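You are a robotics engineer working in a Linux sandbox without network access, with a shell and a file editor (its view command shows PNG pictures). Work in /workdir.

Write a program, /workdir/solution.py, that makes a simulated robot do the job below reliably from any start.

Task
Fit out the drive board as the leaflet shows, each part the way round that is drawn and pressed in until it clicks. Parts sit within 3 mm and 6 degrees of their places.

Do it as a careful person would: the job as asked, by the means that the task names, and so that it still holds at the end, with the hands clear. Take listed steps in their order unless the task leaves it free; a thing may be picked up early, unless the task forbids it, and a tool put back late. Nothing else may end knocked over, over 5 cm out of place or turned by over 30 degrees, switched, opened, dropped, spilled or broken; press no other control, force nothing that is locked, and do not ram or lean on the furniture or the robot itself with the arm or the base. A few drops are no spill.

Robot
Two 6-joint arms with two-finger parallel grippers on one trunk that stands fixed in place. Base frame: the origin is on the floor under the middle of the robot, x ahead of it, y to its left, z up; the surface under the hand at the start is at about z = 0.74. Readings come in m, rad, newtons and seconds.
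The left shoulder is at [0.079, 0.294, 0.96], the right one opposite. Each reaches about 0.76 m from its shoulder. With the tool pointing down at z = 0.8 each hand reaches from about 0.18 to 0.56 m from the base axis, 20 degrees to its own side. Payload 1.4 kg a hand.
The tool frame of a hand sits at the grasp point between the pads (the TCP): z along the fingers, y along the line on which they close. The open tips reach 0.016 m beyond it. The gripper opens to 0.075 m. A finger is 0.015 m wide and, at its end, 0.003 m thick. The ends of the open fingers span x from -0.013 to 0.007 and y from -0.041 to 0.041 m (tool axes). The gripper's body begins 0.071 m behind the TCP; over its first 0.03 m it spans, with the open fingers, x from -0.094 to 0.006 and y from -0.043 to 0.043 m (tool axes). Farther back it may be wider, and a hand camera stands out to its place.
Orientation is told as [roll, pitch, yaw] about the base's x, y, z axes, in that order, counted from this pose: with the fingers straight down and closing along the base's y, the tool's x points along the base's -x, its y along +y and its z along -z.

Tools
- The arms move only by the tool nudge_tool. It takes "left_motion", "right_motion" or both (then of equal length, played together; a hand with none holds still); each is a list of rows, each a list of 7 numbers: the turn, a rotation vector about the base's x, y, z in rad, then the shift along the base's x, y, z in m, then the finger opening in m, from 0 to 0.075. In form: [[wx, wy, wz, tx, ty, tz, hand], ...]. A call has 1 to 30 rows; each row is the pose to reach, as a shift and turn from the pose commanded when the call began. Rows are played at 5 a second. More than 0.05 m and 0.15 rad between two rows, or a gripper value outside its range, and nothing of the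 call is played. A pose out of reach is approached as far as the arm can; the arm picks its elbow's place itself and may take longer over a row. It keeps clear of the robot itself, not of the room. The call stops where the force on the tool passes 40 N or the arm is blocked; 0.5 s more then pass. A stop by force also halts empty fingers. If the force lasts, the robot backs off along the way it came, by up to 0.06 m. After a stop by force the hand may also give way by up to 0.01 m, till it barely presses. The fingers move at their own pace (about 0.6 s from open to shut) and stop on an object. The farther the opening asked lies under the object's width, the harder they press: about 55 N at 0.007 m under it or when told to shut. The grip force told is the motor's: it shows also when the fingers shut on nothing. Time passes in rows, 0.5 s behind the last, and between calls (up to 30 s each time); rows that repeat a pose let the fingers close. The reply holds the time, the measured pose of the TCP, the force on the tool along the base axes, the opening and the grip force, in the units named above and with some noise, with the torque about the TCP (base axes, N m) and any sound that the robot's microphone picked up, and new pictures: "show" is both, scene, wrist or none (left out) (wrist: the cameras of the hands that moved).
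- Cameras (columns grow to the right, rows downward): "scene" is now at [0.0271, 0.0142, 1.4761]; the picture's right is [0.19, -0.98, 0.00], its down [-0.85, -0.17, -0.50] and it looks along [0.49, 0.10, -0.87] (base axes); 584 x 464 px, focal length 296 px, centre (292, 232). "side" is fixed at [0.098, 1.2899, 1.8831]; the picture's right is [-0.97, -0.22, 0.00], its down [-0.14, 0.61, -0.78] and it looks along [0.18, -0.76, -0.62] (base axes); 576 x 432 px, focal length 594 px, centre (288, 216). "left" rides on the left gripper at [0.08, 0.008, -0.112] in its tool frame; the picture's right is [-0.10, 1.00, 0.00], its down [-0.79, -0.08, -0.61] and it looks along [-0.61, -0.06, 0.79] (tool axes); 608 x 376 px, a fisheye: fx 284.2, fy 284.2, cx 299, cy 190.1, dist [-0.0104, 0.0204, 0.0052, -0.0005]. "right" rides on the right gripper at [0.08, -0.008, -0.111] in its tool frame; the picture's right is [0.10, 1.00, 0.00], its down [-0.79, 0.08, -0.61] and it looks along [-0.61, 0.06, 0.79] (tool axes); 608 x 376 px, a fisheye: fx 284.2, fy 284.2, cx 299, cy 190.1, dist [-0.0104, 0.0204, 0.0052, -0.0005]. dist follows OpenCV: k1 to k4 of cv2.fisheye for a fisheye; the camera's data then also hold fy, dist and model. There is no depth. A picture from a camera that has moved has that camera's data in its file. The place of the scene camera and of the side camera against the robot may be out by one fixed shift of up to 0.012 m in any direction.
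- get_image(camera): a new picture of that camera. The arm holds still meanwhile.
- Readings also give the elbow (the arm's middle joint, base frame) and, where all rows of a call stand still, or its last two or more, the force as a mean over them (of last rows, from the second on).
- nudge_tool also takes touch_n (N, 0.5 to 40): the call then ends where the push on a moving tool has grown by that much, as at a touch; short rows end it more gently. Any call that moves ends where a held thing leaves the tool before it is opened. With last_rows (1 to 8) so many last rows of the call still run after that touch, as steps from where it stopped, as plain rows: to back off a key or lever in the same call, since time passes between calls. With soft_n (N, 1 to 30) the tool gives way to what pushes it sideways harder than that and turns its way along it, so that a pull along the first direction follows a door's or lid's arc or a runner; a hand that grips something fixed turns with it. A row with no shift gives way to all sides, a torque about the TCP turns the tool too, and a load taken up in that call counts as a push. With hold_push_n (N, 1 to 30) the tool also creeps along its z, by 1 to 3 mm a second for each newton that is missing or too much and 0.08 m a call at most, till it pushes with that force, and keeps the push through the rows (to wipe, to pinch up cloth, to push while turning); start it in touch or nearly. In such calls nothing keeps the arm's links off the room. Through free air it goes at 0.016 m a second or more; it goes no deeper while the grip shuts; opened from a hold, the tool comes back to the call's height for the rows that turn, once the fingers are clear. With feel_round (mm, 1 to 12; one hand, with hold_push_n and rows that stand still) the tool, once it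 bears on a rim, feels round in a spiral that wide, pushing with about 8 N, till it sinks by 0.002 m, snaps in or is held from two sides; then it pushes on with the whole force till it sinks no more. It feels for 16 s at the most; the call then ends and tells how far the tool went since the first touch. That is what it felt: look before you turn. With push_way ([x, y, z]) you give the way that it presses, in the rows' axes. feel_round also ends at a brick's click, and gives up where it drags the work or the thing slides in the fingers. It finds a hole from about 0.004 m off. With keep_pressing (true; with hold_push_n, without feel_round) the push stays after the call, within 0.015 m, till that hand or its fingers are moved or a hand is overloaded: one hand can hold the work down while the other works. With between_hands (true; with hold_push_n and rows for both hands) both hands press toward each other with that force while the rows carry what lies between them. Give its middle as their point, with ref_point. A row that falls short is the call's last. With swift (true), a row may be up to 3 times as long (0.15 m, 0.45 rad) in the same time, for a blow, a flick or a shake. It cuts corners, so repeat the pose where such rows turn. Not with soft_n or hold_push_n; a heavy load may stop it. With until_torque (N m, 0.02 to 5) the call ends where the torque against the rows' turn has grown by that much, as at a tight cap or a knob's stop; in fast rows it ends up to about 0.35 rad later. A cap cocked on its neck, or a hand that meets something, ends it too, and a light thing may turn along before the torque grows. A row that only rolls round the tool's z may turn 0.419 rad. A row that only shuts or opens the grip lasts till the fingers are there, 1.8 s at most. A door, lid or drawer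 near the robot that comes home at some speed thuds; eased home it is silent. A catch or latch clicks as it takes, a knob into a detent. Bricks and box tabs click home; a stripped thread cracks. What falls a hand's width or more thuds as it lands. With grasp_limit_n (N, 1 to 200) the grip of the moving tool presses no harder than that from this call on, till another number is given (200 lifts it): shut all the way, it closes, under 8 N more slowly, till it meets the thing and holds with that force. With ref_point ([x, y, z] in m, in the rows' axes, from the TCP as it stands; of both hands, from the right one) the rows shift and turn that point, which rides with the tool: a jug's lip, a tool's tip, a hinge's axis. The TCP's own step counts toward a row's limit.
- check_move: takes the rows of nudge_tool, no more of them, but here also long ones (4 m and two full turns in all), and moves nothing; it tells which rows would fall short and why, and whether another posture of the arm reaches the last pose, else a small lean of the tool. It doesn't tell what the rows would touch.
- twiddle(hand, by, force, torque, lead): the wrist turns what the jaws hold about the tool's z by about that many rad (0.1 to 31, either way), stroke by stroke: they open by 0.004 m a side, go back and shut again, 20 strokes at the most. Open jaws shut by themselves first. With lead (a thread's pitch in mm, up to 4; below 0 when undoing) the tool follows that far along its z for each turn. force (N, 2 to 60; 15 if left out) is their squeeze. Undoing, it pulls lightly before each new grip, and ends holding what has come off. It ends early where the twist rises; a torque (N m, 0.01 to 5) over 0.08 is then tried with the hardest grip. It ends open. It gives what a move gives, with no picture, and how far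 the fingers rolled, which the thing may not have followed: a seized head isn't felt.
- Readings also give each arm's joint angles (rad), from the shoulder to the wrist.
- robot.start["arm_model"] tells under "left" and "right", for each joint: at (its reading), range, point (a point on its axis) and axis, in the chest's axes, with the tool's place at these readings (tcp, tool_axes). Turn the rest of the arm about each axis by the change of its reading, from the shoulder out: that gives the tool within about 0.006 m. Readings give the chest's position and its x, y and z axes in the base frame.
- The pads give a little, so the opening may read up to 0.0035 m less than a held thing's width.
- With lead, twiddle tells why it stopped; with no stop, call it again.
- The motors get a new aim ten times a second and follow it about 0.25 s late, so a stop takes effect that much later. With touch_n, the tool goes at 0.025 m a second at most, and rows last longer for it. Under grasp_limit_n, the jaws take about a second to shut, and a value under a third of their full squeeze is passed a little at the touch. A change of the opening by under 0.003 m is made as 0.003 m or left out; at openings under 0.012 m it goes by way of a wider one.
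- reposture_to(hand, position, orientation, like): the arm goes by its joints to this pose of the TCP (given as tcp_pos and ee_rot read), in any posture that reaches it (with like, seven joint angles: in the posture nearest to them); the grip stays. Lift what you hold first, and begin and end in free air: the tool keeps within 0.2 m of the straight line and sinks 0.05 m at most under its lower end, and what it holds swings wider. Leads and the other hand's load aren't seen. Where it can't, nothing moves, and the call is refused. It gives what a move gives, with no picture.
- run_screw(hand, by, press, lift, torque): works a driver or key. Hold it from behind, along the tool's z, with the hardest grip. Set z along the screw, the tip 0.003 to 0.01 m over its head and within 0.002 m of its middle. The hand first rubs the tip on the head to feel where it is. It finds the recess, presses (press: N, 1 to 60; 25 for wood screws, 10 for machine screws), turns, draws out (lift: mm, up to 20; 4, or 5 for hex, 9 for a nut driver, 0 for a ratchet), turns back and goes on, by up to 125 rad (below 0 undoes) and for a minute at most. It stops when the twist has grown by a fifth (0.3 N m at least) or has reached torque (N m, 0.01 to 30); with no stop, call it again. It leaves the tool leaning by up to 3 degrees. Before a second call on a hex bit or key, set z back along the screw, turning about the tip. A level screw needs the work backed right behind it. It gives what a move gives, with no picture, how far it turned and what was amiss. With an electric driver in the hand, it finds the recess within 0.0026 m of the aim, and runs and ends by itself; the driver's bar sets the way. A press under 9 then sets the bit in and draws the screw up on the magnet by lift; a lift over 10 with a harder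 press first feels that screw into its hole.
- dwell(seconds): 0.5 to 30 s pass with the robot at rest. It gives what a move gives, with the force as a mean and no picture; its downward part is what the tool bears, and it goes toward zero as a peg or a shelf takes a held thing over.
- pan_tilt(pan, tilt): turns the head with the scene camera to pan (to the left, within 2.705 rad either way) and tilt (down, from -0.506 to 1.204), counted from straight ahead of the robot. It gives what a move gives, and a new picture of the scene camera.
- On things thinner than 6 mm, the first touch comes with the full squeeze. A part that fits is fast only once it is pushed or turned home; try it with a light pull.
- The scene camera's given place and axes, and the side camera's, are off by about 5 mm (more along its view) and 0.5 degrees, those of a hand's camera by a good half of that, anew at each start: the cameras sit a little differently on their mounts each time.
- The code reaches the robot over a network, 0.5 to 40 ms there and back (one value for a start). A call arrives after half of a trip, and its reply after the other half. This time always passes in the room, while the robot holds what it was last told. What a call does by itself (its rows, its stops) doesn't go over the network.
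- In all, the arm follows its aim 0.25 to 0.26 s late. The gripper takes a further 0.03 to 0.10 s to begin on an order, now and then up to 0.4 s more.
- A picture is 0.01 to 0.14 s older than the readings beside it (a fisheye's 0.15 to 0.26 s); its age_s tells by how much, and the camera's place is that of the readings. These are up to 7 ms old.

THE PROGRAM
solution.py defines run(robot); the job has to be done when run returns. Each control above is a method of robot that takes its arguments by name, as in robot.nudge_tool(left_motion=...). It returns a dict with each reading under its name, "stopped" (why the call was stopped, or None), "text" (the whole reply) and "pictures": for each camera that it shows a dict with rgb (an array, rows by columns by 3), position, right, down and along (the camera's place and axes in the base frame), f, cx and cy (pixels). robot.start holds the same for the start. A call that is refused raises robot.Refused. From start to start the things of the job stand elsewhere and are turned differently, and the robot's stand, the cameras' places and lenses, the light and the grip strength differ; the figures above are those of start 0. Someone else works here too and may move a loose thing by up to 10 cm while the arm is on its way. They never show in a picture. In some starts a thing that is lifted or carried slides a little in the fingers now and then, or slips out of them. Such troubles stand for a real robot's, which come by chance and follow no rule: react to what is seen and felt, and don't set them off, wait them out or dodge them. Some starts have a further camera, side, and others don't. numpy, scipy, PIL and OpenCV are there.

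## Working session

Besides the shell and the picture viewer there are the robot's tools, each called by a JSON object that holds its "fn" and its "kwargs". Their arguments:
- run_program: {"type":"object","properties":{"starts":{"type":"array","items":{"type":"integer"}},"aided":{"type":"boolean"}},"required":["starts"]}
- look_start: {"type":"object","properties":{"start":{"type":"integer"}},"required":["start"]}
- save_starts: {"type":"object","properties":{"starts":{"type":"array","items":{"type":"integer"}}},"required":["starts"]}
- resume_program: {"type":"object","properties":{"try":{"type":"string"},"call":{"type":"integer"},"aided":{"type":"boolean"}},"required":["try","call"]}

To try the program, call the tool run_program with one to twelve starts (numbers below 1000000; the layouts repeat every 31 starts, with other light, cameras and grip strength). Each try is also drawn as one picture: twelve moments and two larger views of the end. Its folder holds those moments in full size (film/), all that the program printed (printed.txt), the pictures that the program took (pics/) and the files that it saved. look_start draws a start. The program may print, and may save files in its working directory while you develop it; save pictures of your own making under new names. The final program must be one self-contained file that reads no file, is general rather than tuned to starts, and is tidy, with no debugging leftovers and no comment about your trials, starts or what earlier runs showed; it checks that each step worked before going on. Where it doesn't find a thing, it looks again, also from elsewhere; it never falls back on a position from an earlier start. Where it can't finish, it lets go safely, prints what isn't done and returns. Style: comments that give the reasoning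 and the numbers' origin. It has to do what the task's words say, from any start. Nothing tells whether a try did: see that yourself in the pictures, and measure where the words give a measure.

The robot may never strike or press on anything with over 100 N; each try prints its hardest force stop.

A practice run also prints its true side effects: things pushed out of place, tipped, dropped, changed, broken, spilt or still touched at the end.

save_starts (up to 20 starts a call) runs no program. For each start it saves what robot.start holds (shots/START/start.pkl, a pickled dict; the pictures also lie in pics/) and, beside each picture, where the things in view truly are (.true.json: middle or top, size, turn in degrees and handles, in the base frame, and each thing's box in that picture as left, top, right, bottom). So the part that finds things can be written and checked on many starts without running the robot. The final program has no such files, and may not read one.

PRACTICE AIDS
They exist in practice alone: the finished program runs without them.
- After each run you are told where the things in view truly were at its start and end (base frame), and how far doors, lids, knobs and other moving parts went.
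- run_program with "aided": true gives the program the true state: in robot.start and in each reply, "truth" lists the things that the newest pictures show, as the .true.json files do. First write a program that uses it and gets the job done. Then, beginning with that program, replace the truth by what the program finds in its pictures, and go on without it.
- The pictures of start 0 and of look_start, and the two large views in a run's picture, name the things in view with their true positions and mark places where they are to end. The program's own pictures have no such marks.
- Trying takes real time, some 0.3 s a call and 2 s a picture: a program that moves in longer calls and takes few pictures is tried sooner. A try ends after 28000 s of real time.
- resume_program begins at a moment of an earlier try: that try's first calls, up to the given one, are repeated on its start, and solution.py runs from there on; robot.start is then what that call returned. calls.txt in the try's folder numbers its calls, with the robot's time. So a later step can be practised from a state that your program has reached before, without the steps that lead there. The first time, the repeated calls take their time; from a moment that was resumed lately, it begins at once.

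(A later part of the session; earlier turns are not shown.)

```bash
cd /workdir && cat src/a_geometry.py src/b_shapes.py src/c_models.py
```

```text
import functools
import itertools
import re

import cv2
import numpy as np
from scipy.ndimage import median_filter, minimum_filter
from scipy.spatial import ConvexHull
from scipy.spatial.distance import cdist
from scipy.spatial.transform import Rotation

MM = 0.001
DEG = np.pi / 180
EX, EY, EZ = np.eye(3)
HALF_TURN = np.diag([-1.0, -1.0, 1.0, 1.0])
QUARTER_TURN = np.array([(0, -1.0, 0, 0), (1, 0, 0, 0), (0, 0, 1, 0), (0, 0, 0, 1)])

# ---------------------------------------------------------------- geometry


def turn(vector):
    return cv2.Rodrigues(np.asarray(vector, float))[0]


def turn_vector(R):
    return Rotation.from_matrix(R[:3, :3]).as_rotvec()


def pose(R=None, p=(0, 0, 0)):
    T = np.eye(4)
    if R is not None:
        T[:3, :3] = R
    T[:3, 3] = p
    return T


def poses(R, p):
    """A flat stack of poses from stacks of axes and of places that broadcast against each other."""
    T = np.zeros((*np.broadcast_shapes(R.shape[:-2], p.shape[:-1]), 4, 4))
    T[..., :3, :3], T[..., :3, 3], T[..., 3, 3] = R, p, 1
    return T.reshape(-1, 4, 4)


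def inverse(T):
    return pose(T[:3, :3].T, -T[:3, :3].T @ T[:3, 3])


def carry(T, points):
    return np.asarray(points, float) @ T[:3, :3].T + T[:3, 3]


def carry_all(stack, points):
    stack = np.float32(stack)
    return np.float32(points) @ stack[:, :3, :3].transpose(0, 2, 1) + stack[:, None, :3, 3]


def turned(T, vector, about):
    """T turned about a point of the outer frame."""
    return pose(turn(vector), about) @ shifted(T, -about)


def shifted(T, by):
    return pose(T[:3, :3], T[:3, 3] + by)


def twisted(T, twist):
    """T turned by twist[:3] about its own origin and shifted by twist[3:], both in the outer frame."""
    return pose(turn(twist[:3]) @ T[:3, :3], T[:3, 3] + twist[3:])


def twist_between(A, B):
    return np.r_[turn_vector(B[:3, :3] @ A[:3, :3].T), B[:3, 3] - A[:3, 3]]


def gap(A, B):
    """Distance (m) and angle (rad) between two poses."""
    twist = twist_between(A, B)
    return np.linalg.norm(twist[3:]), np.linalg.norm(twist[:3])


def are_alike(stack, R, degrees):
    """Which of a stack of axes are turned from R by less than an angle."""
    return (stack[:, :3, :3] * R[:3, :3]).sum((1, 2)) > 1 + 2 * np.cos(degrees * DEG)


def unit(v):
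    return v / (np.linalg.norm(v, axis=-1, keepdims=True) + 1e-12)


# ---------------------------------------------------------------- shapes made of convex solids

# Typical colours (RGB) of each material on upright faces and on top, in pictures that are balanced on the bench mat.
COLOURS = dict(
    mat=((90, 110, 100), (132, 157, 144)), pcb=((31, 60, 42), (52, 106, 72)), black=((16, 18, 16), (31, 31, 31)),
    grey=((22, 25, 22), (62, 63, 62)), steel=((86, 92, 87), (155, 158, 152)), white=((88, 92, 80), (200, 197, 190)),
    red=((88, 35, 31), (144, 55, 53)), purple=((41, 30, 60), (81, 60, 116)), yellow=((98, 82, 24), (220, 195, 50)),
    green=((30, 75, 41), (64, 165, 90)), blue=((27, 50, 86), (72, 120, 200)), orange=((90, 46, 22), (219, 112, 57)),
    gold=((82, 68, 28), (145, 120, 47)), navy=((29, 38, 56), (43, 55, 82)), pink=((94, 57, 59), (185, 131, 140)),
    socket=((18, 55, 25), (70, 140, 88)), finger=((44, 45, 44), (52, 53, 52)), wire=((60, 25, 22), (108, 55, 46)),
    blade=((70, 75, 71), (135, 139, 134)))
MATERIALS = list(COLOURS)
# A face is a material on an upright side (even numbers) or on top (odd ones).
PALETTE = np.array(list(COLOURS.values()), float).reshape(-1, 3)
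MAT_SHADE, MAT_FACE, PCB_FACE = 0, 1, 3
FINGER_GREY = np.array([46, 47, 45])  # the commonest colour on a hand's own fingers


def looks_of(material):
    """A material's side and top as usual, and in two rarer looks: tops glare in the lamp, and metal mirrors what is near."""
    side, top = np.array(COLOURS[material], float)
    if material == "blade":
        return [side, 0.35 * side, 0.9 * PALETTE[MAT_FACE]], [top, 0.35 * top, top + 85]
    if material in ("steel", "gold"):
        return [side, (side + COLOURS["mat"][1]) / 2, 0.9 * PALETTE[MAT_FACE]], [top, top + 50, (250, 250, 245)]
    glare = 0 if material in ("mat", "finger") else 35
    return [side] * 3, [top, top + glare, top + 2.3 * glare]


LOOKS = np.array([looks_of(material) for material in MATERIALS]).reshape(-1, 3, 3)
LOOK_ODDS = np.float32([1, 0.7, 0.5])


class Solid:
    """The convex hull of some points (mm), with its face planes and its sharp edges (m)."""

    def __init__(self, points, material, edges=True):
        self.points = np.asarray(points, float) * MM
        self.material = MATERIALS.index(material)
        equations = ConvexHull(self.points).equations
        self.planes = equations[np.unique(equations.round(5) + 0.0, axis=0, return_index=True)[1]]
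        self.centre = self.points.mean(0)
        self.radius = np.linalg.norm(self.points - self.centre, axis=1).max()
        on = np.abs(self.points @ self.planes[:, :3].T + self.planes[:, 3]) < 1e-7
        pairs = itertools.combinations(range(len(self.points)), 2)
        self.edges = [(i, j) for i, j in pairs if edges and (on[i] & on[j]).sum() >= 2]


def box(xs, ys, zs, material, edges=True):
    """A box from its ranges in mm; a single number stands for that width about zero."""
    spans = [(-s / 2, s / 2) if np.isscalar(s) else s for s in (xs, ys, zs)]
    return Solid(list(itertools.product(*spans)), material, edges)


def about(middle, width):
    return middle - width / 2, middle + width / 2


class Shape:
    """A rigid set of solids, with points spread along their edges for fitting to pictures."""

    def __init__(self, solids, spacing=1.5):
        self.solids = solids
        self.corners = np.vstack([s.points for s in solids])
        self.centres = np.array([s.centre for s in solids])
        self.radii = np.array([s.radius for s in solids])
        rows = [np.zeros((0, 7))]
        for k, s in enumerate(solids):
            for i, j in s.edges:
                a, b = s.points[i], s.points[j]
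                n = int(min(np.linalg.norm(b - a) / (spacing * MM), 60))
                f = (np.arange(n)[:, None] + 1) / (n + 1)
                rows.append(np.c_[a + f * (b - a), np.tile(unit(b - a), (n, 1)), np.full(n, k)])
        rows = np.vstack(rows)
        self.edge_points, self.edge_ways, self.edge_solid = rows[:, :3], rows[:, 3:6], rows[:, 6].astype(int)


def cast(scene, origin, rays):
    """First hits of unit rays on a list of (shape, pose): depth, thing, solid, material and face normal."""
    n = len(rays)
    depth, normal = np.full(n, np.inf), np.zeros((n, 3))
    thing, solid, material = np.full((3, n), -1)
    for number, (shape, T) in enumerate(scene):
        o, d = (origin - T[:3, 3]) @ T[:3, :3], rays @ T[:3, :3]
        to = shape.centres - o
        reach = np.sqrt(np.maximum((to ** 2).sum(1) - shape.radii ** 2, 0))
        near = to @ d.T >= np.where(reach > 0, reach, -np.inf)[:, None]
        for k in np.flatnonzero(near.any(1)):
            s, idx = shape.solids[k], np.flatnonzero(near[k])
            rate = s.planes[:, :3] @ d[idx].T + 1e-15
            t = -(s.planes[:, :3] @ o + s.planes[:, 3])[:, None] / rate
            enter = np.where(rate < 0, t, -np.inf)
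            first = enter.max(0)
            hit = (first < np.where(rate > 0, t, np.inf).min(0)) & (first > 0) & (first < depth[idx])
            idx = idx[hit]
            depth[idx], thing[idx], solid[idx], material[idx] = first[hit], number, k, s.material
            normal[idx] = s.planes[enter[:, hit].argmax(0), :3] @ T[:3, :3].T
    return depth, thing, solid, material, normal


# ---------------------------------------------------------------- the things of the job
# All sizes are in mm and were measured on close pictures. The board's frame has its origin in the middle of the
# circuit board's top, x to the back, y to the left. A part's frame lies under its pins, turned as the leaflet draws it.

BENCH = 0.74
BOARD_HEIGHT = 28 * MM


def finger_solids(side, rings):
    """A finger with its pad in the plane y = 0, from rings of (z, thickness, front x, back x) in the tool's frame."""
    corners = [[(x, side * y, z) for x in (front, back) for y in (0, thick)] for z, thick, front, back in rings]
    return [Solid(a + b, "finger") for a, b in zip(corners, corners[1:])]


# The fingers as the hand's own camera sees their outline.
SEEN_RINGS = [(16, 1.8, 6.5, -6.9), (-12, 6.8, 6.5, -27.3), (-50, 22.7, 6.5, -49.9)]
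SEEN_FINGERS = {side: Shape(finger_solids(side, SEEN_RINGS)
                            + [box((-94, 6.5), sorted((0, 25 * side)), (-100, -50.01), "finger", edges=False)])
                for side in (1, -1)}
SEEN_PALM = Shape([box((-94, 6.5), 86, (-100, -62), "finger", edges=False)])


def seen_hand(T, opening):
    return [(SEEN_FINGERS[side], T @ pose(p=EY * side * opening / 2)) for side in (1, -1)] + [(SEEN_PALM, T)]


def both_fingers(opening):
    return Shape([Solid(s.points / MM + EY * side * opening / 2 / MM, "finger", bool(s.edges))
                  for side in (1, -1) for s in SEEN_FINGERS[side].solids] + SEEN_PALM.solids)


def resting_poses(shape, weight_centre):
    """The poses in which a shape lies still on a level top, with the angle (rad) that it takes to tip each over."""
    hull, rests = ConvexHull(shape.corners), []
    for plane in hull.equations[np.unique(hull.equations.round(4) + 0.0, axis=0, return_index=True)[1]]:
        R = Rotation.align_vectors([-EZ], [plane[:3]])[0].as_matrix()
        points = (shape.corners - weight_centre) @ R.T
        height = -points[:, 2].min()
        foot = points[points[:, 2] < 1e-6 - height, :2]
        tip = np.arctan2(-ConvexHull(foot, qhull_options="QJ").equations[:, 2].max(), height)
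        if tip > 7 * DEG:
            rests.append((pose(R, EZ * height - R @ weight_centre), tip))
    return rests


class Kind:
    """A kind of thing: its shape, the colour that gives it away, and how it may be held.

    A grip is a block of the part, the axis (0: x, 1: y, 2: z) along which the jaws close on it, and its cost for
    plugging in: best are jaws that close across the slot, for they centre the part where it matters. A grip
    without that cost is over the pins, and only good for moving the part on the bench.
    """

    def __init__(self, name, colour, solids, weight_centre=(0, 0, 0), grips=(), either_way=False):
        self.name, self.colour, self.shape = name, colour, Shape(solids, 1.0 if grips else 2.0)
        self.grips, self.either_way = grips, either_way
        self.middle = (self.shape.corners.min(0) + self.shape.corners.max(0)) / 2
        self.radius = np.linalg.norm(self.shape.corners - self.middle, axis=1).max()
        self.weight_centre = np.array(weight_centre) * MM
        self.rests = resting_poses(self.shape, self.weight_centre) if grips else [(np.eye(4), 1.0)]
        # A part that is the same either way round looks alike on opposite sides.
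        self.distinct_rests = [(T, tip) for T, tip in self.rests if not either_way or T[2, :2].sum() > -0.1]


def driver(colour, length, sink_material, height):
    sink, plate = box(20, 20, (10.6, height), sink_material), box(length, 30, (9, 10.6), colour)
    pins = length / 2 - 6
    solids = [sink, plate, box(about(length / 2 - 3.5, 4.3), 22.4, (10.6, 10.65), "white"),
              box(about(pins, 4.9), 24, (0, 9), "black"), box(about(-pins, 4.9), 16, (0, 9), "black")]
    return Kind(colour + " driver", colour, solids, (0, 0, height / 2), [(sink, 0, 0.2), (sink, 1, 0)])


def fuse(colour):
    solids = [box(29, 8.8, (12, 30.3), colour), box(30, 10, (30.3, 34), colour)]
    solids += [box(about(x, 7.5), 1, (0, 12), "blade") for x in (-8.15, 8.15)]
    body = box(30, 10, (12, 34), colour)
    grips = [(body, 0, 2), (body, 1, 0), (box(22, 10, (0, 34), colour), 2, None)]
    return Kind(colour + " fuse", colour, solids, (0, 0, 22), grips, True)


def relay():
    body = box(28, 28, (11, 36), "grey")
    solids = [box(27.2, 27.2, (11.3, 35.8), "grey"), box(22.2, 6.2, (35.8, 35.85), "steel")]  # its edges are rounded
    solids += [box(about(x, 6.1), about(y, 0.8), (0, 11), "gold") for x in (-8.2, 8.2) for y in (-8.6, 8.6)]
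    return Kind("relay", "grey", solids, (0, 0, 22), [(body, 0, 0.8), (body, 1, 0), (box(22, 18, (0, 36), "grey"), 2, None)], True)


def jumper():
    body = box(22, 14, (9.4, 26.2), "orange")
    solids = [body, box(16.2, 8, (0, 9.4), "orange"), box(14, 3, (26.2, 34), "wire", edges=False)]
    return Kind("loop jumper", "orange", solids, (0, 0, 16), [(body, 0, 0.8), (body, 1, 0)], True)


def card():
    cover = box((-8, -0.8), 44, (24, 54), "steel")
    solids = [cover, box(1.6, 80, (8, 56), "navy"), box((0.8, 3.8), 44, (24, 54), "black"),
              box(1.6, about(-6, 57), (0, 8), "gold")]
    return Kind("processor card", "navy", solids, (-2, 0, 35), [(cover, 1, 0), (box((-8, 3.8), 44, (24, 54), "steel"), 0, 0)])


CARD, RELAY, JUMPER = card(), relay(), jumper()
RED, PURPLE = driver("red", 40, "black", 30.6), driver("purple", 34, "steel", 25.6)
BLUE, GREEN, YELLOW = fuse("blue"), fuse("green"), fuse("yellow")

STAND = Kind("card stand", "pink", [box(44, 84, (0, 5), "pink"), box(12, about(-6.4, 66), (5, 16), "pink")])
IN_STAND = pose(p=EZ * 8 * MM)
HOLDER = Kind("fuse holder", "pink", [box(184, 48, (0, 5), "pink"), box(about(69, 16), 26, (5, 15), "pink")]
              + [box(about(x, 16), 36, (5, 20), "pink") for x in (-69, -23, 23)])
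TRAY = Kind("scrap tray", "red", [box(144, 94, (0, 3), "red", edges=False)]
            + [box(150, about(y, 3), (0, 28), "red") for y in (-48.5, 48.5)]
            + [box(about(x, 3), 94, (0, 28), "red") for x in (-73.5, 73.5)], either_way=True)


class Seat:
    """A place on the board: the kind that goes there, its pose when home, and how deep the socket is."""

    def __init__(self, name, kind, x, y, z, mouth):
        self.name, self.kind, self.T, self.depth = name, kind, pose(p=np.array([x, y, z]) * MM), (mouth - z) * MM


# The leaflet's steps 2 to 7. Within a step, the places farthest from the side that the hand comes from are first.
STEPS = [
    [Seat("CPU", CARD, 74.1, 0, 1.5, 9.5)],
    [Seat(f"axis {3 - k}", RED, 18, 20 + 40 * k, 0, 5.3) for k in range(3)],
    [Seat(f"axis {4 + k}", PURPLE, 18, -20 - 40 * k, 0, 5.3) for k in range(3)],
    [Seat("fuse", kind, -55, y, 1.7, 13.7) for kind, y in ((BLUE, 48), (GREEN, 76), (YELLOW, 104))],
    [Seat("brake", RELAY, -55, -2, 1.65, 12.65), Seat("power", RELAY, -55, -50, 1.65, 12.65)],
    [Seat("stop loop", JUMPER, -55, -100, 0.3, 9.7)],
]
SEATS = [seat for step in STEPS for seat in step]


def board_shape():
    solids = [box(184, 250, (-1.6, 0), "pcb"), box(191.4, 257.4, (-28, -2.7), "steel"),
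              box(about(74.1, 9.1), about(-6.07, 62.1), (0, 9.5), "white"),
              box(about(77, 12), (-117, -73), (0, 15), "black", edges=False)]
    for x, side in itertools.product((-70, 70), (1, -1)):
        solids += [box(about(x, 22), about(138 * side, 20), (-28, -25), "steel", edges=False),
                   box(about(x, 10), about(140 * side, 10), (-25, -19), "steel", edges=False)]
    for seat in SEATS:
        x, y = seat.T[:2, 3] / MM
        if seat.kind in (RED, PURPLE):
            pins = 14 if seat.kind is RED else 11
            solids += [box(about(x + a, 9.3), about(y, w), (0, 5.3), "black") for a, w in ((pins, 28.35), (-pins, 20.35))]
        elif seat.kind is RELAY:
            solids += [box(about(x, 31.8), about(y, 31.8), (0, 12.65), "grey")]
        elif seat.kind is JUMPER:
            solids += [box(about(x, 20.8), about(y, 13), (0, 9.7), "socket"), box(about(x, 17), about(y, 9), (1, 9.75), "black")]
        elif seat.kind is not CARD:
            solids += [box(about(x, 33.7), about(y, 12.85), (0, 13.7), "grey"),
                       box(about(-81, 10.2), about(y, 20.4), (-1, 0.05), seat.kind.colour)]
    return Shape(solids, 2.0)


BOARD = board_shape()
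```

```bash
cd /workdir && cat src/f_plan.py
```

```text
# ---------------------------------------------------------------- room for the hand


def surface_points(solids, spacing):
    """Points about that far apart (mm) on the edges and faces of convex solids."""
    points = []
    for s in solids:
        for a, b, c in s.points[ConvexHull(s.points).simplices]:
            n = int(max(np.linalg.norm(b - a), np.linalg.norm(c - a)) / (0.3 * spacing * MM)) + 1
            u, v = np.array([(i, j) for i in range(n + 1) for j in range(n + 1 - i)]).T[..., None] / n
            points.append(a + u * (b - a) + v * (c - a))
    points = np.vstack([s.points for s in solids] + points)
    corners = sum(len(s.points) for s in solids)
    spread = np.unique(np.round(points / (spacing * MM)), axis=0, return_index=True)[1]
    return points[np.union1d(np.arange(corners), spread)]


# The hand's outline as the other hand's camera shows it from the side, and as the robot's description gives it.
TIP_RINGS = [(16, 3, 7, -7), (4.5, 5, 7, -13), (-14, 8.5, 7, -33.5)]
ROOT_RINGS = [(-14, 8.5, 7, -33.5), (-32.5, 16, 7, -53.5), (-39.5, 19, 7, -63.5)], [(-40, 19, 7, -64), (-46, 23, 7, -94), (-62, 24, 7, -94)]
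FINGERS = {side: Shape([s for rings in (TIP_RINGS, *ROOT_RINGS) for s in finger_solids(side, rings)], 100) for side in (1, -1)}
PALM = Shape([box((-94, 7), 86, (-101, -62), "finger"), box((-72, -16), 56, (-190, -101), "finger"),
              box((-16, 70), 10, (-130, -118), "finger"), box((67, 95), 40, (-126, -98), "finger")], 100)
TIP, ROOT = surface_points(FINGERS[1].solids[:2], 6), surface_points(FINGERS[1].solids[2:], 16)
BODY = surface_points(PALM.solids, 18)


def whole_hand(T, opening):
    return [(FINGERS[side], T @ pose(p=EY * side * opening / 2)) for side in (1, -1)] + [(PALM, T)]


@functools.lru_cache(64)
def hand_points(opening):
    """Points on the finger tips, and on the rest of the hand, in the tool's frame."""
    def pair(points):
        points = points + EY * opening / 2
        return np.vstack([points, points * [1, -1, 1]])
    return pair(TIP), np.vstack([pair(ROOT), BODY])


class Relief:
    """The height of everything on the bench, on a 1 mm grid. What is above it can be reached from straight above."""

    CORNER, SIZE = np.array([-0.1, -0.9]), (1200, 1800)

    def __init__(self, scene, ground=BENCH):
        self.heights, self.grown = np.full(self.SIZE, BENCH, np.float32), {}
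        solids = [carry(T, s.points) for shape, T in scene for s in shape.solids]
        for points in sorted(solids, key=lambda p: p[:, 2].max()):
            outline = cv2.convexHull(np.int32(np.round((points[:, 1::-1] - self.CORNER[::-1]) / MM)))
            cv2.fillConvexPoly(self.heights, outline, float(points[:, 2].max()))
        np.maximum(self.heights, ground, out=self.heights)

    def room(self, points, margin, bench=True):
        """How high the lowest of the points (last but one axis) is over anything within the margin (mm) beside it."""
        cell = max(margin // 6, 1)
        if margin not in self.grown:
            coarse = cv2.dilate(self.heights, np.ones((cell, cell)), anchor=(0, 0))[::cell, ::cell]
            disc = cv2.getStructuringElement(cv2.MORPH_ELLIPSE, (2 * (margin // cell) + 1,) * 2)
            self.grown[margin] = cv2.dilate(coarse, disc)
        i, j = (np.clip(((points[..., k] - self.CORNER[k]) / MM + 0.5).astype(int), 0, self.SIZE[k] - 1) for k in (0, 1))
        below = self.grown[margin][i // cell, j // cell]
        return (points[..., 2] - (below if bench else below * (below > BENCH + MM))).min(-1, initial=1)

    def free_spots(self, region, count):
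        """Places on the bare bench within a region (rows of its corners) that are farthest from anything else."""
        inside = np.zeros(self.SIZE, np.uint8)
        cv2.fillConvexPoly(inside, np.int32((region[:, 1::-1] - self.CORNER[::-1]) / MM), 1)
        room = cv2.distanceTransform(np.uint8(self.heights < BENCH + MM), cv2.DIST_L2, 5) * inside
        spots = []
        while len(spots) < count and room.max() > 30:
            i, j = np.unravel_index(room.argmax(), room.shape)
            spots.append(np.r_[self.CORNER + np.array([i, j]) * MM, BENCH])
            cv2.circle(room, (int(j), int(i)), 70, 0, -1)
        return spots


def arm_points(side, q):
    """Middles of balls, 50 mm in radius, that cover the arm from its upper half to the wrist's motors."""
    frames = link_frames(side, q)
    return np.vstack([carry(frames[1], np.outer((0.5, 0.75, 1), LINKS[2])), carry(frames[2], (0.05, 0, 0.05)),
                      carry(frames[2], np.outer((0.4, 0.6, 0.8, 1), LINKS[3])), carry(frames[4], [(0, 0, 0), (0.04, 0, 0)])])


# ---------------------------------------------------------------- ways to hold a part


def box_clearance(solid, places, points):
    """For each place, how far some points about it stay from a box."""
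    low, high = solid.points.min(0), solid.points.max(0)
    apart = np.abs(np.float32(places - (low + high) / 2).T[..., None] + np.float32(points).T[:, None])
    return (apart - np.float32(high - low)[:, None, None] / 2).max(0).min(1)


def finger_section(z):
    """A finger's thickness and the x of its back (mm) at a height z (mm) of the tool's frame."""
    rings = np.array(TIP_RINGS + ROOT_RINGS[0][1:] + ROOT_RINGS[1])[::-1]
    return np.interp(z, rings[:, 0], rings[:, 1]), np.interp(z, rings[:, 0], rings[:, 3])


def hand_clearance(points, opening):
    """Roughly how far (m) the nearest of some points (last but one axis, in the tool's frame) is from the hand."""
    x, y, z = np.moveaxis(points / MM, -1, 0)
    thick, back = finger_section(z)
    out = np.abs(y) - opening / 2 / MM
    finger = np.maximum.reduce([x - 7, 0.75 * (back - x), -out, out - thick, z - 16])
    body = np.maximum.reduce([x - 7, -94 - x, np.abs(y) - 43, z + 62])
    camera = np.maximum.reduce([x - 95, -x, np.abs(y) - 25, z + 98])
    return np.minimum.reduce([finger, body, camera]).min(-1) * MM


class Holds:
    """The ways to hold one kind of part: tool poses in the part's frame, with the width and a cost for each.

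    The jaws close on two faces of a block, and the tool may lean any way about that axis. For each lean the pads are
    laid as far over the faces as the bench, in each resting pose, the socket, or room for a second hand allow.
    """

    def __init__(self, kind):
        depth = max(seat.depth for seat in SEATS if seat.kind is kind)
        floors = np.array([T[2] for T, _ in kind.rests])
        # The card's slot may be at the very edge of the reach, where each degree of lean counts.
        found, leans = [], np.arange(-180, 180, 3 if kind is CARD else 6) * DEG
        for (block, axis, plugging), sign, lean in itertools.product(kind.grips, (1, -1), leans):
            low, high = block.points.min(0), block.points.max(0)
            closing, face = np.eye(3)[axis], np.delete(np.eye(3), axis, 0)
            way = np.array([np.sin(lean), -np.cos(lean)]) @ face
            R = np.c_[np.cross(sign * closing, way), sign * closing, way]
            middle, width, size = (low + high) / 2, (high - low)[axis], face @ (high - low)

            def grid(reach, step):
                spans = [np.arange(-(r // step), r // step + 0.5) * step for r in reach]
                return middle + np.stack(np.meshgrid(*spans), -1).reshape(-1, 2) @ face

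            places, samples = grid(size / 2 + 8 * MM, 1.5 * MM) - 9 * MM * way, grid(size / 2 - 0.3 * MM, 2.3 * MM)
            x, _, z = np.moveaxis(np.float32(samples @ R / MM) - np.float32(places @ R / MM)[:, None], -1, 0)
            covered = (z < 16) & (z > -6) & (x < 7) & (x > np.minimum(-7 - 0.52 * (16 - z), 1.1 * z - 18))
            area = covered.sum(1) * 2.3 ** 2
            places, covered, area = places[area > 30], covered[area > 30], area[area > 30]
            pads = covered @ samples / covered.sum(1)[:, None]
            # A push goes straight through pads that lie over the block's middle; beside it, it would turn the part.
            cost = 60 / np.minimum(area, 200) + 0.04 * np.abs((pads - middle) @ face[0]) / MM + (plugging is None)
            tips, rest = (points @ R.T for points in hand_points(width + 2 * MM))
            for solid in kind.shape.solids:
                if np.abs(solid.points[:, axis] - middle[axis]).max() > width / 2 + 0.1 * MM:
                    cost += np.array([np.inf, 0.5, 0])[np.digitize(box_clearance(solid, places, tips), (1.5 * MM, 4 * MM))]
            room = np.minimum((tips @ floors[:, :3].T).min(0), (rest @ floors[:, :3].T).min(0) - 3 * MM)
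            room = places @ floors[:, :3].T + floors[:, 3] + room
            lowest = places[:, 2] + tips[:, 2].min()
            wishes = [[column] for column in room.T]
            if plugging is not None:
                wishes += [[column, lowest - depth - MM] for column in room.T] + [[lowest - depth - MM]]
                wishes += [[column, low[2] + 9 * MM - pads[:, 2]] for column in room.T] + [[lowest - high[2] + 15 * MM]]
            chosen = set()
            for wish, need in itertools.product(wishes, (1.5 * MM, 4.5 * MM)):
                fitting = np.where(np.min(wish, 0) > need, cost, np.inf)
                if len(fitting) and fitting.min() < np.inf:
                    chosen.add(fitting.argmin())
            # A leaning hand bends under the push and sees the socket at a flat angle.
            seating = np.inf if plugging is None or way[2] > -0.57 else plugging + 8 * (1 + way[2])
            found += [(pose(R, places[k]), width, cost[k], seating, room[k] > MM) for k in chosen]
        self.T, self.width, self.cost, self.seating, self.clears_bench = (np.array(column) for column in zip(*found))
        self.takers = np.flatnonzero((self.seating < 1.7) & (self.cost < 0.8))

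    def passing_costs(self, giver, width, need=2 * MM):
        """The cost of taking the part with each of the takers' holds, while another hand holds it like this.

        The robot doesn't let its hands come together if they point much the same way.
        """
        relative = inverse(giver) @ self.T[self.takers]
        clearance = np.where(relative[:, 2, 2] < np.cos(75 * DEG), np.inf, -1)
        for taken in np.unique(self.width[self.takers]):
            which = np.flatnonzero(self.width[self.takers] == taken)
            for own, other in ((width, taken + PASSING_PLAY), (width, taken), (width + PASSING_PLAY, taken)):
                for points in hand_points(other)[:1 + (other > taken)]:
                    which = which[clearance[which] > need]
                    clearance[which] = np.minimum(clearance[which], hand_clearance(carry_all(relative[which], points), own))
        return np.where(clearance > need, PASSING + 2 * np.exp(-np.abs(clearance) / (2.5 * MM)), np.inf)

    def passing(self):
        costs = np.full((len(self.T), len(self.takers)), np.inf)
        for k in np.flatnonzero(self.clears_bench.any(1) & (self.seating > 1.7) & (self.cost < 1)):
            costs[k] = self.passing_costs(self.T[k], self.width[k])
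        return costs


@functools.cache
def holds_of(kind):
    """All fuses have one shape."""
    return holds_of(BLUE) if kind in (GREEN, YELLOW) else Holds(kind)


# ---------------------------------------------------------------- choosing arm, hold and regrasps

HOVER = 0.04  # the hand comes straight down, and goes straight up, over this height
STANDOFF = pose(p=-0.07 * EZ)  # from here a hand comes up to the other one, and to here it draws back
PASSING_PLAY = 0.011  # by this much the jaws stand open while a part goes from hand to hand
# The cost of setting a part down once, and of passing it to the other hand, against 1 for a tight or stretched grasp.
REGRASP, PASSING = 2.5, 1.8


def pose_costs(arm, relief, tools, widths):
    """The cost of each tool pose: 0 at ease, more near a joint's stop or other things, infinite where it can't be."""
    ease = np.minimum(arm.ease(tools), arm.ease(pose(p=0.6 * HOVER * EZ) @ tools))
    cost = np.where(ease > 0.02, 1.5 * np.exp(-np.maximum(ease, 0) / 0.1), np.inf)
    widths = np.broadcast_to(widths, len(tools))
    for width in np.unique(widths):
        for play, tip_margin, margin, height, price in ((7, 2, 6, 3.5 * MM, np.inf), (14, 4, 14, 8 * MM, 0.7)):
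            which = np.flatnonzero((widths == width) & (cost < np.inf))
            tips, rest = (carry_all(tools[which], points) for points in hand_points(width + play * MM))
            cost[which[(relief.room(tips, tip_margin) < MM) | (relief.room(rest, margin) < height)]] += price
    return cost


class Pick:
    """A way to take a part: the hold's number, the tool's pose in the part's frame and the width that the jaws span."""

    def __init__(self, cost, arm, number, hold, span):
        self.cost, self.arm, self.number, self.hold, self.span = cost, arm, number, hold, span


class Plan:
    """The cheapest ways to bring a part to its seat: straight, through the other hand, or by way of the bench.

    A part that lies on its side is taken from above and passed to the other hand, which takes it by its head.
    Costs are tables by arm and hold.
    """

    def __init__(self, arms, seat, board, relief, spots, dislike):
        self.arms, self.seat, self.kind, self.relief, self.holds = arms, seat, seat.kind, relief, holds_of(seat.kind)
        self.goals = [board @ seat.T, board @ seat.T @ HALF_TURN][:1 + seat.kind.either_way]
        self.spots, self.dislike, self.cost = spots, dislike, self.holds.cost + dislike
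        seating = [self.seat_costs(arm, self.holds.T, self.holds.width).min(0) for arm in arms]
        self.seated = np.array(seating) + self.holds.seating + self.cost

    def seat_costs(self, arm, holds, widths):
        """The cost of each hold (columns) at each goal (rows).

        The finger tips have to stay above the socket's rim, and the arm needs reach to spare in case the part slips.
        """
        on_rim = carry_all(holds, TIP * [1, 0, 1])[..., 2].min(1) < self.seat.depth + MM
        costs = [pose_costs(arm, self.relief, goal @ holds, widths) + np.maximum(-4 * arm.ease(goal @ holds, 0.6), 0) for goal in self.goals]
        return np.where(on_rim, np.inf, costs)

    def passed(self):
        return (self.holds.passing + self.seated[::-1, None, self.holds.takers]).min(2, initial=np.inf) + self.cost

    def staging(self):
        """Resting poses on free spots, the cost of going on from each, and that of going there with each hold."""
        stages, costs = [np.zeros((0, 4, 4))], [np.zeros((0, *self.cost.shape))]
        for number, (rest, tip) in enumerate(self.kind.rests):
            usable = np.flatnonzero(self.holds.clears_bench[:, number])
            if tip < 20 * DEG or not len(usable) or not self.spots:
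                continue
            rest = shifted(rest, -carry(rest, self.kind.middle) * [1, 1, 0])
            lying = np.array([pose(turn(EZ * a), spot) @ rest for spot in self.spots for a in np.arange(0, 360, 30) * DEG])
< truncated 85 characters >, np.tile(self.holds.width[usable], len(lying))
            cost = np.full((len(lying), *self.cost.shape), np.inf)
            for k, arm in enumerate(self.arms):
                cost[:, k, usable] = pose_costs(arm, self.relief, tools, widths).reshape(len(lying), -1) + 0.1 / tip
            stages.append(lying)
            costs.append(cost)
        costs, staged = np.concatenate(costs), np.inf
        for _ in range(3):
            onward = (costs + np.minimum(np.minimum(self.seated, self.passed), staged)).min((1, 2), initial=30) + REGRASP
            staged = (costs + onward[:, None, None]).min(0, initial=np.inf) + self.cost
        return np.concatenate(stages), onward, staged

    def pick(self, T, aside):
        """The best way to take the part at pose T; with aside, only to put it down again."""
        holds = self.holds
        here = np.array([pose_costs(arm, self.relief, T @ holds.T, holds.width) for arm in self.arms])
        total = here + (np.inf if aside else self.seated)
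        if here.min() < np.inf and not aside and total.min() > PASSING + 1:
            total = np.minimum(total, here + self.passed)
        if here.min() < np.inf and total.min() > REGRASP + self.seated.min() + 1.5:
            total = np.minimum(total, here + self.staging[2])
        k, number = np.unravel_index(total.argmin(), total.shape)
        best = Pick(total.min(), self.arms[k], number, holds.T[number], holds.width[number])
        if best.cost > REGRASP + self.seated.min() + 5 and self.kind is not CARD:
            return min([best] + [self.askew(T, a * DEG) for a in (12, -12, 24, -24, 36, -36)], key=lambda pick: pick.cost)
        return best

    def askew(self, T, angle):
        """Where the hand can't get square to a part, it takes it askew, which is good enough to move it on the bench."""
        tools = turned(T, EZ * angle, carry(T, self.kind.middle)) @ self.holds.T
        points = carry(T, surface_points(self.kind.shape.solids, 5))
        lowest = carry_all(tools, TIP * [1, 0, 1])[..., 2].min(1)
        across = np.abs(np.einsum("hpa,ha->hp", points - tools[:, None, :3, 3], tools[:, :3, 1]))
        spans = np.ceil(np.where(points[:, 2] > lowest[:, None] - MM, across, 0).max(1) / (1.5 * MM)) * 3 * MM
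        total = np.array([pose_costs(arm, self.relief, tools, spans) for arm in self.arms]) + self.staging[2]
        total[:, (spans > WIDEST - 0.01) | (np.abs(tools[:, 2, 1]) > 0.2)] = np.inf
        k, number = np.unravel_index(total.argmin(), total.shape)
        return Pick(total.min() + 1.5 + 4 * abs(angle), self.arms[k], number, inverse(T) @ tools[number], spans[number])

    def seat_pose(self, arm):
        """The cost of plugging in the part as the arm truly holds it, and the part's pose when it is home."""
        costs = self.seat_costs(arm, arm.hold[None], arm.width)[:, 0] + self.holds.seating[arm.meant]
        return costs.min() + self.dislike[self.arms.index(arm), arm.meant], self.goals[costs.argmin()]

    def takers(self, arm):
        """Holds with which the other hand could take the part and plug it in, each with its cost, the best first."""
        costs = self.holds.passing_costs(arm.hold, arm.width) + self.seated[self.arms.index(arm.other), self.holds.takers]
        return [(costs[k], self.holds.takers[k]) for k in np.argsort(costs)[:8] if costs[k] < np.inf]

    def stage_pose(self, arm):
        """The cost of going on by way of the bench, and where to set the part down."""
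        stages, onward, _ = self.staging
        # If the part sits so that the fingers would touch down first, it is let go from a little higher.
        for drop in (0, 0.003, 0.007):
            costs = pose_costs(arm, self.relief, pose(p=EZ * (drop + MM)) @ stages @ arm.hold, arm.width) + onward
            if costs.min(initial=np.inf) < 30:
                return costs.min() + drop / 0.005, shifted(stages[costs.argmin()], EZ * drop)
        # With no resting pose for this hold, it is let go just over the bench from an upright hand and topples.
        points = np.vstack([carry(inverse(arm.hold), self.kind.shape.corners), *hand_points(arm.width)])
        axes = attitudes(range(-90, 91, 30), (0,))
        tools = poses(axes[:, None], np.reshape(self.spots, (-1, 3)) + EZ * (points[:, 2].max() + 2.5 * MM))
        costs = pose_costs(arm, self.relief, tools, arm.width) + 3 * REGRASP
        return (costs.min(), tools[costs.argmin()] @ inverse(arm.hold)) if len(costs) else (np.inf, None)


def meeting_pose(giver, hold, relief):
    """Where to hold a part so that the other hand can take it with that hold: low, at ease, the arms well apart."""
    turns = Rotation.random(4000, random_state=0).as_matrix()
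    turns = turns[((turns @ giver.hold[:3, 2])[:, 2] < 0) & ((turns @ hold[:3, 2])[:, 2] < 0)]
    places = np.array(list(itertools.product((0.3, 0.36, 0.42), (-0.07, 0, 0.07), BENCH + np.array([0.11, 0.15, 0.2]))))
    meetings = poses(turns[:, None], places - (turns @ giver.load.kind.middle)[:, None])
    hands = [(giver, giver.hold), (giver.other, hold)]
    cost = 6 * meetings[:, 2, 3] + 3 * meetings[:, 0, 3]
    for arm, H in hands:
        ease = np.minimum(arm.ease(meetings @ H), arm.ease(meetings @ H @ STANDOFF))
        cost += np.where(ease > 0.1, 3 * np.exp(-np.maximum(ease, 0) / 0.25), np.inf) + arm.side * (meetings @ H)[:, 1, 2]
    hand = np.vstack(hand_points(0.045))
    for k in np.argsort(cost)[:300]:
        T = meetings[k]
        if cost[k] < np.inf and all(is_free(relief, arm, T @ H @ back, hand) for arm, H in hands for back in (np.eye(4), STANDOFF)):
            if cdist(*(arm_points(arm.side, joints_for(arm.side, T @ H)) for arm, H in hands)).min() > 0.195:
                return T
    return None


# ---------------------------------------------------------------- sliding a part that no grasp can reach

# Shut fingers reach 0.06 m farther than a grasp, since they may lean far over with the camera rolled to the side.
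STROKING = attitudes(range(-50, 51, 10), (20, 30, 38, 44, 48, 50, 52, 54, 57, 60, 64), (0, 45, -45, 60, -60, 75, -75, 90, -90, 105, -105))
GRASPING = attitudes((-20, 0, 20), range(0, 46, 9))
STROKE_CELL, RUN_UP = 0.008, 6  # the step of a stroke (m), and how many steps before a part a push may begin
# The force (N) with which the tips bear down: on the top of a part that they draw along, and beside one that they push,
# where it only keeps them as low as they can get.
DRAWING, PUSHING = 5, 1
# Only the rubber pads grip a top. Where the fingers lean far over, they touch with their smooth backs or edges.
ON_PADS = -STROKING[:, 2, 2] - np.abs(STROKING[:, 2, 0]) - 0.25 * np.abs(STROKING[:, 2, 1]) > 0.12
SHUT_TIPS = np.vstack([surface_points(FINGERS[side].solids[:2], 5) for side in (1, -1)])
SHUT_REST = np.vstack([surface_points(FINGERS[side].solids[2:], 9) for side in (1, -1)] + [BODY])


def lowest_tips(axes):
    """For each attitude, the point of the shut finger tips (in the tool's frame) that touches down first."""
    corners = np.array([(x, y, 16) for x in (7, -7) for y in (3, -3)]) * MM
    weight = np.exp(-(corners @ axes[:, 2].T).T / (0.3 * MM))
    return weight @ corners / weight.sum(1, keepdims=True)


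def tips_at(axes, points):
    """Tool poses that put the shut tips on each of the points, in each attitude."""
    return poses(axes[:, None], points - np.einsum("nab,nb->na", axes, lowest_tips(axes))[:, None])


def stroke_costs(arm, relief, axes, points):
    """The cost of having the tips on each point (columns) in each attitude (rows).

    At a price the elbow may be nearly straight, and the fingers may graze an edge.
    """
    tools = tips_at(axes, points)
    ease = arm.ease(tools, 1.3 * LEAST_BEND)
    cost, which = np.full(len(tools), np.inf), np.flatnonzero(ease > 0)
    tips, rest = (carry_all(tools[which], points) for points in (SHUT_TIPS, SHUT_REST))
    bare, ample = (np.minimum(relief.room(tips, m, bench=False), relief.room(rest, 2 * m) - m * MM) for m in (0, 3))
    tightness = np.exp(-np.clip(bare, -2 * MM, 1) / (3 * MM)) + 2 * np.exp(-np.maximum(ample, 0) / (4 * MM))
    cost[which] = np.where(bare > -1.5 * MM, 2 * np.exp(-ease[which] / 0.15) + tightness, np.inf)
    return cost.reshape(len(axes), -1)


def ways_out(arms, thing, relief, earlier):
    """On a grid about a part: the cost of sliding it from each cell to where it can be grasped, and each cell's toll."""
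    centre, top = carry(thing.T, thing.kind.weight_centre), carry(thing.T, thing.kind.shape.corners)[:, 2].max()
    steps = np.arange(-30, 31) * STROKE_CELL
    cells = np.stack(np.broadcast_arrays(centre[0] + steps[:, None], centre[1] + steps[None], BENCH + MM), -1)
    # The part may rub along the board where it has to, but the way leads through the open where there is room.
    rubbing, narrow = (relief.room(cells[..., None, :], margin) < 0 for margin in (16, 26))
    rubbing[29:32, 29:32] = False
    open_cells = np.nonzero(~rubbing & (cells[..., 0] > 0.25))
    distance, toll = np.full((2, *rubbing.shape), np.inf)
    for arm in arms:
        axes, at = outward(arm.side, centre) @ GRASPING, cells[open_cells] + EZ * max(1.5 * MM, top - BENCH - 0.019)
        tools = tips_at(axes, at)
        tools[:, :2, 3] += 3 * MM * tools[:, :2, 2]
        # The part turns as it slides, so a place is the better the more ways a hand can get at it there.
        ways = (pose_costs(arm, relief, tools, round(2 * thing.kind.radius, 3)).reshape(len(axes), -1) < 1.4).sum(0)
        distance[open_cells] = np.minimum(distance[open_cells], np.where(ways, 4 * np.exp(-ways / 3), np.inf))
        toll[open_cells] = np.where(np.linalg.norm((at - shoulder(arm.side))[:, :2], axis=1) < 0.745, 1 + narrow[open_cells], toll[open_cells])
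    # Where it lies, and where the earlier strokes began, no grasp was found, whatever this rough test says.
    for place in [centre] + [stroke.origin for stroke in earlier]:
        distance[np.linalg.norm((cells - place)[..., :2], axis=-1) < 0.025] = np.inf
    for _ in range(90):
        distance = np.minimum(distance, toll + minimum_filter(distance, footprint=[[0, 1, 0], [1, 1, 1], [0, 1, 0]]))
        distance = np.minimum(distance, 1.41 * toll + minimum_filter(distance, 3))
    return distance, toll


class Stroke:
    """A straight way of the shut tips in one attitude, the force (N) they bear down with, and the part's place and shift."""

    def __init__(self, cost, arm=None, axes=None, way=None, force=0, origin=None, shift=None):
        self.cost, self.arm, self.axes, self.way, self.force = cost, arm, axes, way, force
        self.origin, self.shift = origin, shift


def contacts(arm, thing, relief, own, failed):
    """Where the tips could move a part, the best first: the point, the force, some attitudes and a price for each.

    They push it from the side, as low as can be and just past its middle, or draw it along by its top.
    """
    centre, top = carry(thing.T, thing.kind.weight_centre), own.heights.max()
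    level, towards = thing.T[:3, np.argsort(np.abs(thing.T[2, :3]))[:2]], outward(arm.side, centre)
    found = [(2 * z / (top - BENCH), np.r_[centre[:2], BENCH + z] + 3 * MM * towards[:, 0], PUSHING)
             for z in (0.001, 0.005, 0.011, 0.017) if BENCH + z < top - 0.004]
    for offset in np.array(list(itertools.product((0, -7, 7, -10.5, 10.5), repeat=2))) * MM:
        point = np.r_[(centre + level @ offset)[:2], top]
        if all(own.room(point[None] + level @ step, 0) < 2 * MM for step in 2.5 * MM * np.vstack([np.eye(2), -np.eye(2)])):
            # The leaning tips give way by about 2 mm toward the shoulder.
            found.append((3 + np.linalg.norm(offset) / 0.005 + (top - BENCH) / 0.005, point + 2 * MM * towards[:, 0], DRAWING))
    rated, axes = [], towards @ STROKING
    for price, point, force in found:
        prices = price + np.where(ON_PADS | (force == PUSHING), 0, np.inf)
        for stroke in failed:
            if stroke.force == force:
                prices += 1 + 3 * (stroke.arm is arm) * are_alike(axes, stroke.axes, 25)
        costs = prices + 2 * stroke_costs(arm, relief, axes, point[None])[:, 0]
        order = np.argsort(costs)[:min(40, np.isfinite(costs).sum())]
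        rated.append((costs.min(), point, force, axes[order], prices[order]))
    return [contact for cost, *contact in sorted(rated, key=lambda contact: contact[0]) if cost < np.inf]


def plan_stroke(arms, thing, relief, earlier):
    """The best stroke for bringing a part toward a place where a hand can grasp it."""
    corners, own = carry(thing.T, thing.kind.shape.corners), Relief([(thing.kind.shape, thing.T)])
    height = corners[:, 2].max() - BENCH
    distance, toll = ways_out(arms, thing, relief, earlier)
    best, failed = Stroke(np.inf), [stroke for stroke in earlier if np.linalg.norm(stroke.origin - thing.middle) < 0.012]
    for arm in arms:
        options = contacts(arm, thing, relief, own, failed)
        for heading in [turn(EZ * angle * DEG)[:, 0] for angle in range(0, 360, 15)]:
            index = tuple(np.round(30 + np.arange(18)[:, None] * heading[:2]).astype(int).T)
            left = distance[index] + 0.4 * np.cumsum(toll[index])
            # Drawn by its top, a part tips over unless its leading edge is about as far ahead as it is tall.
            draws = [option for option in options if option[1] == DRAWING and ((corners - option[0]) @ heading).max() > 0.8 * height]
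            for point, force, axes, prices in [option for option in options if option[1] == PUSHING] + draws[:3]:
                # A pushed part turns off the tips after some 60 mm. A drawn one stays behind every other time.
                pushes = force == PUSHING
                most, likely = (8, left) if pushes else (5 if height > 0.017 else 17, (left + left[0]) / 2)
                ends = [end for end in range(3, most + 1) if likely[end] < min(left[0], best.cost - prices.min())]
                if not ends:
                    continue
                way = point + STROKE_CELL * np.arange(-RUN_UP * pushes, ends[-1] + 1)[:, None] * heading
                costs, firsts = stroke_costs(arm, relief, axes, way), np.zeros(len(axes), int)
                if pushes:
                    # The tips come down at the last place before the part that is clear of it.
                    tips = carry_all(tips_at(axes, way[:RUN_UP]), SHUT_TIPS)
                    clear = own.room(tips, 4, bench=False).reshape(len(axes), -1) > 2 * MM
                    firsts = np.where(clear, np.arange(RUN_UP), 0).max(1)
                    costs[~clear.any(1)] = np.inf
                for k, end in itertools.product(range(len(axes)), ends):
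                    span = slice(firsts[k], firsts[k] + end + 1 + pushes)
                    cost = costs[k, span].max() + costs[k, span].mean() + likely[end] + prices[k]
                    if cost < best.cost:
                        best = Stroke(cost, arm, axes[k], way[span], force, thing.middle, end * STROKE_CELL * heading)
    return best
```

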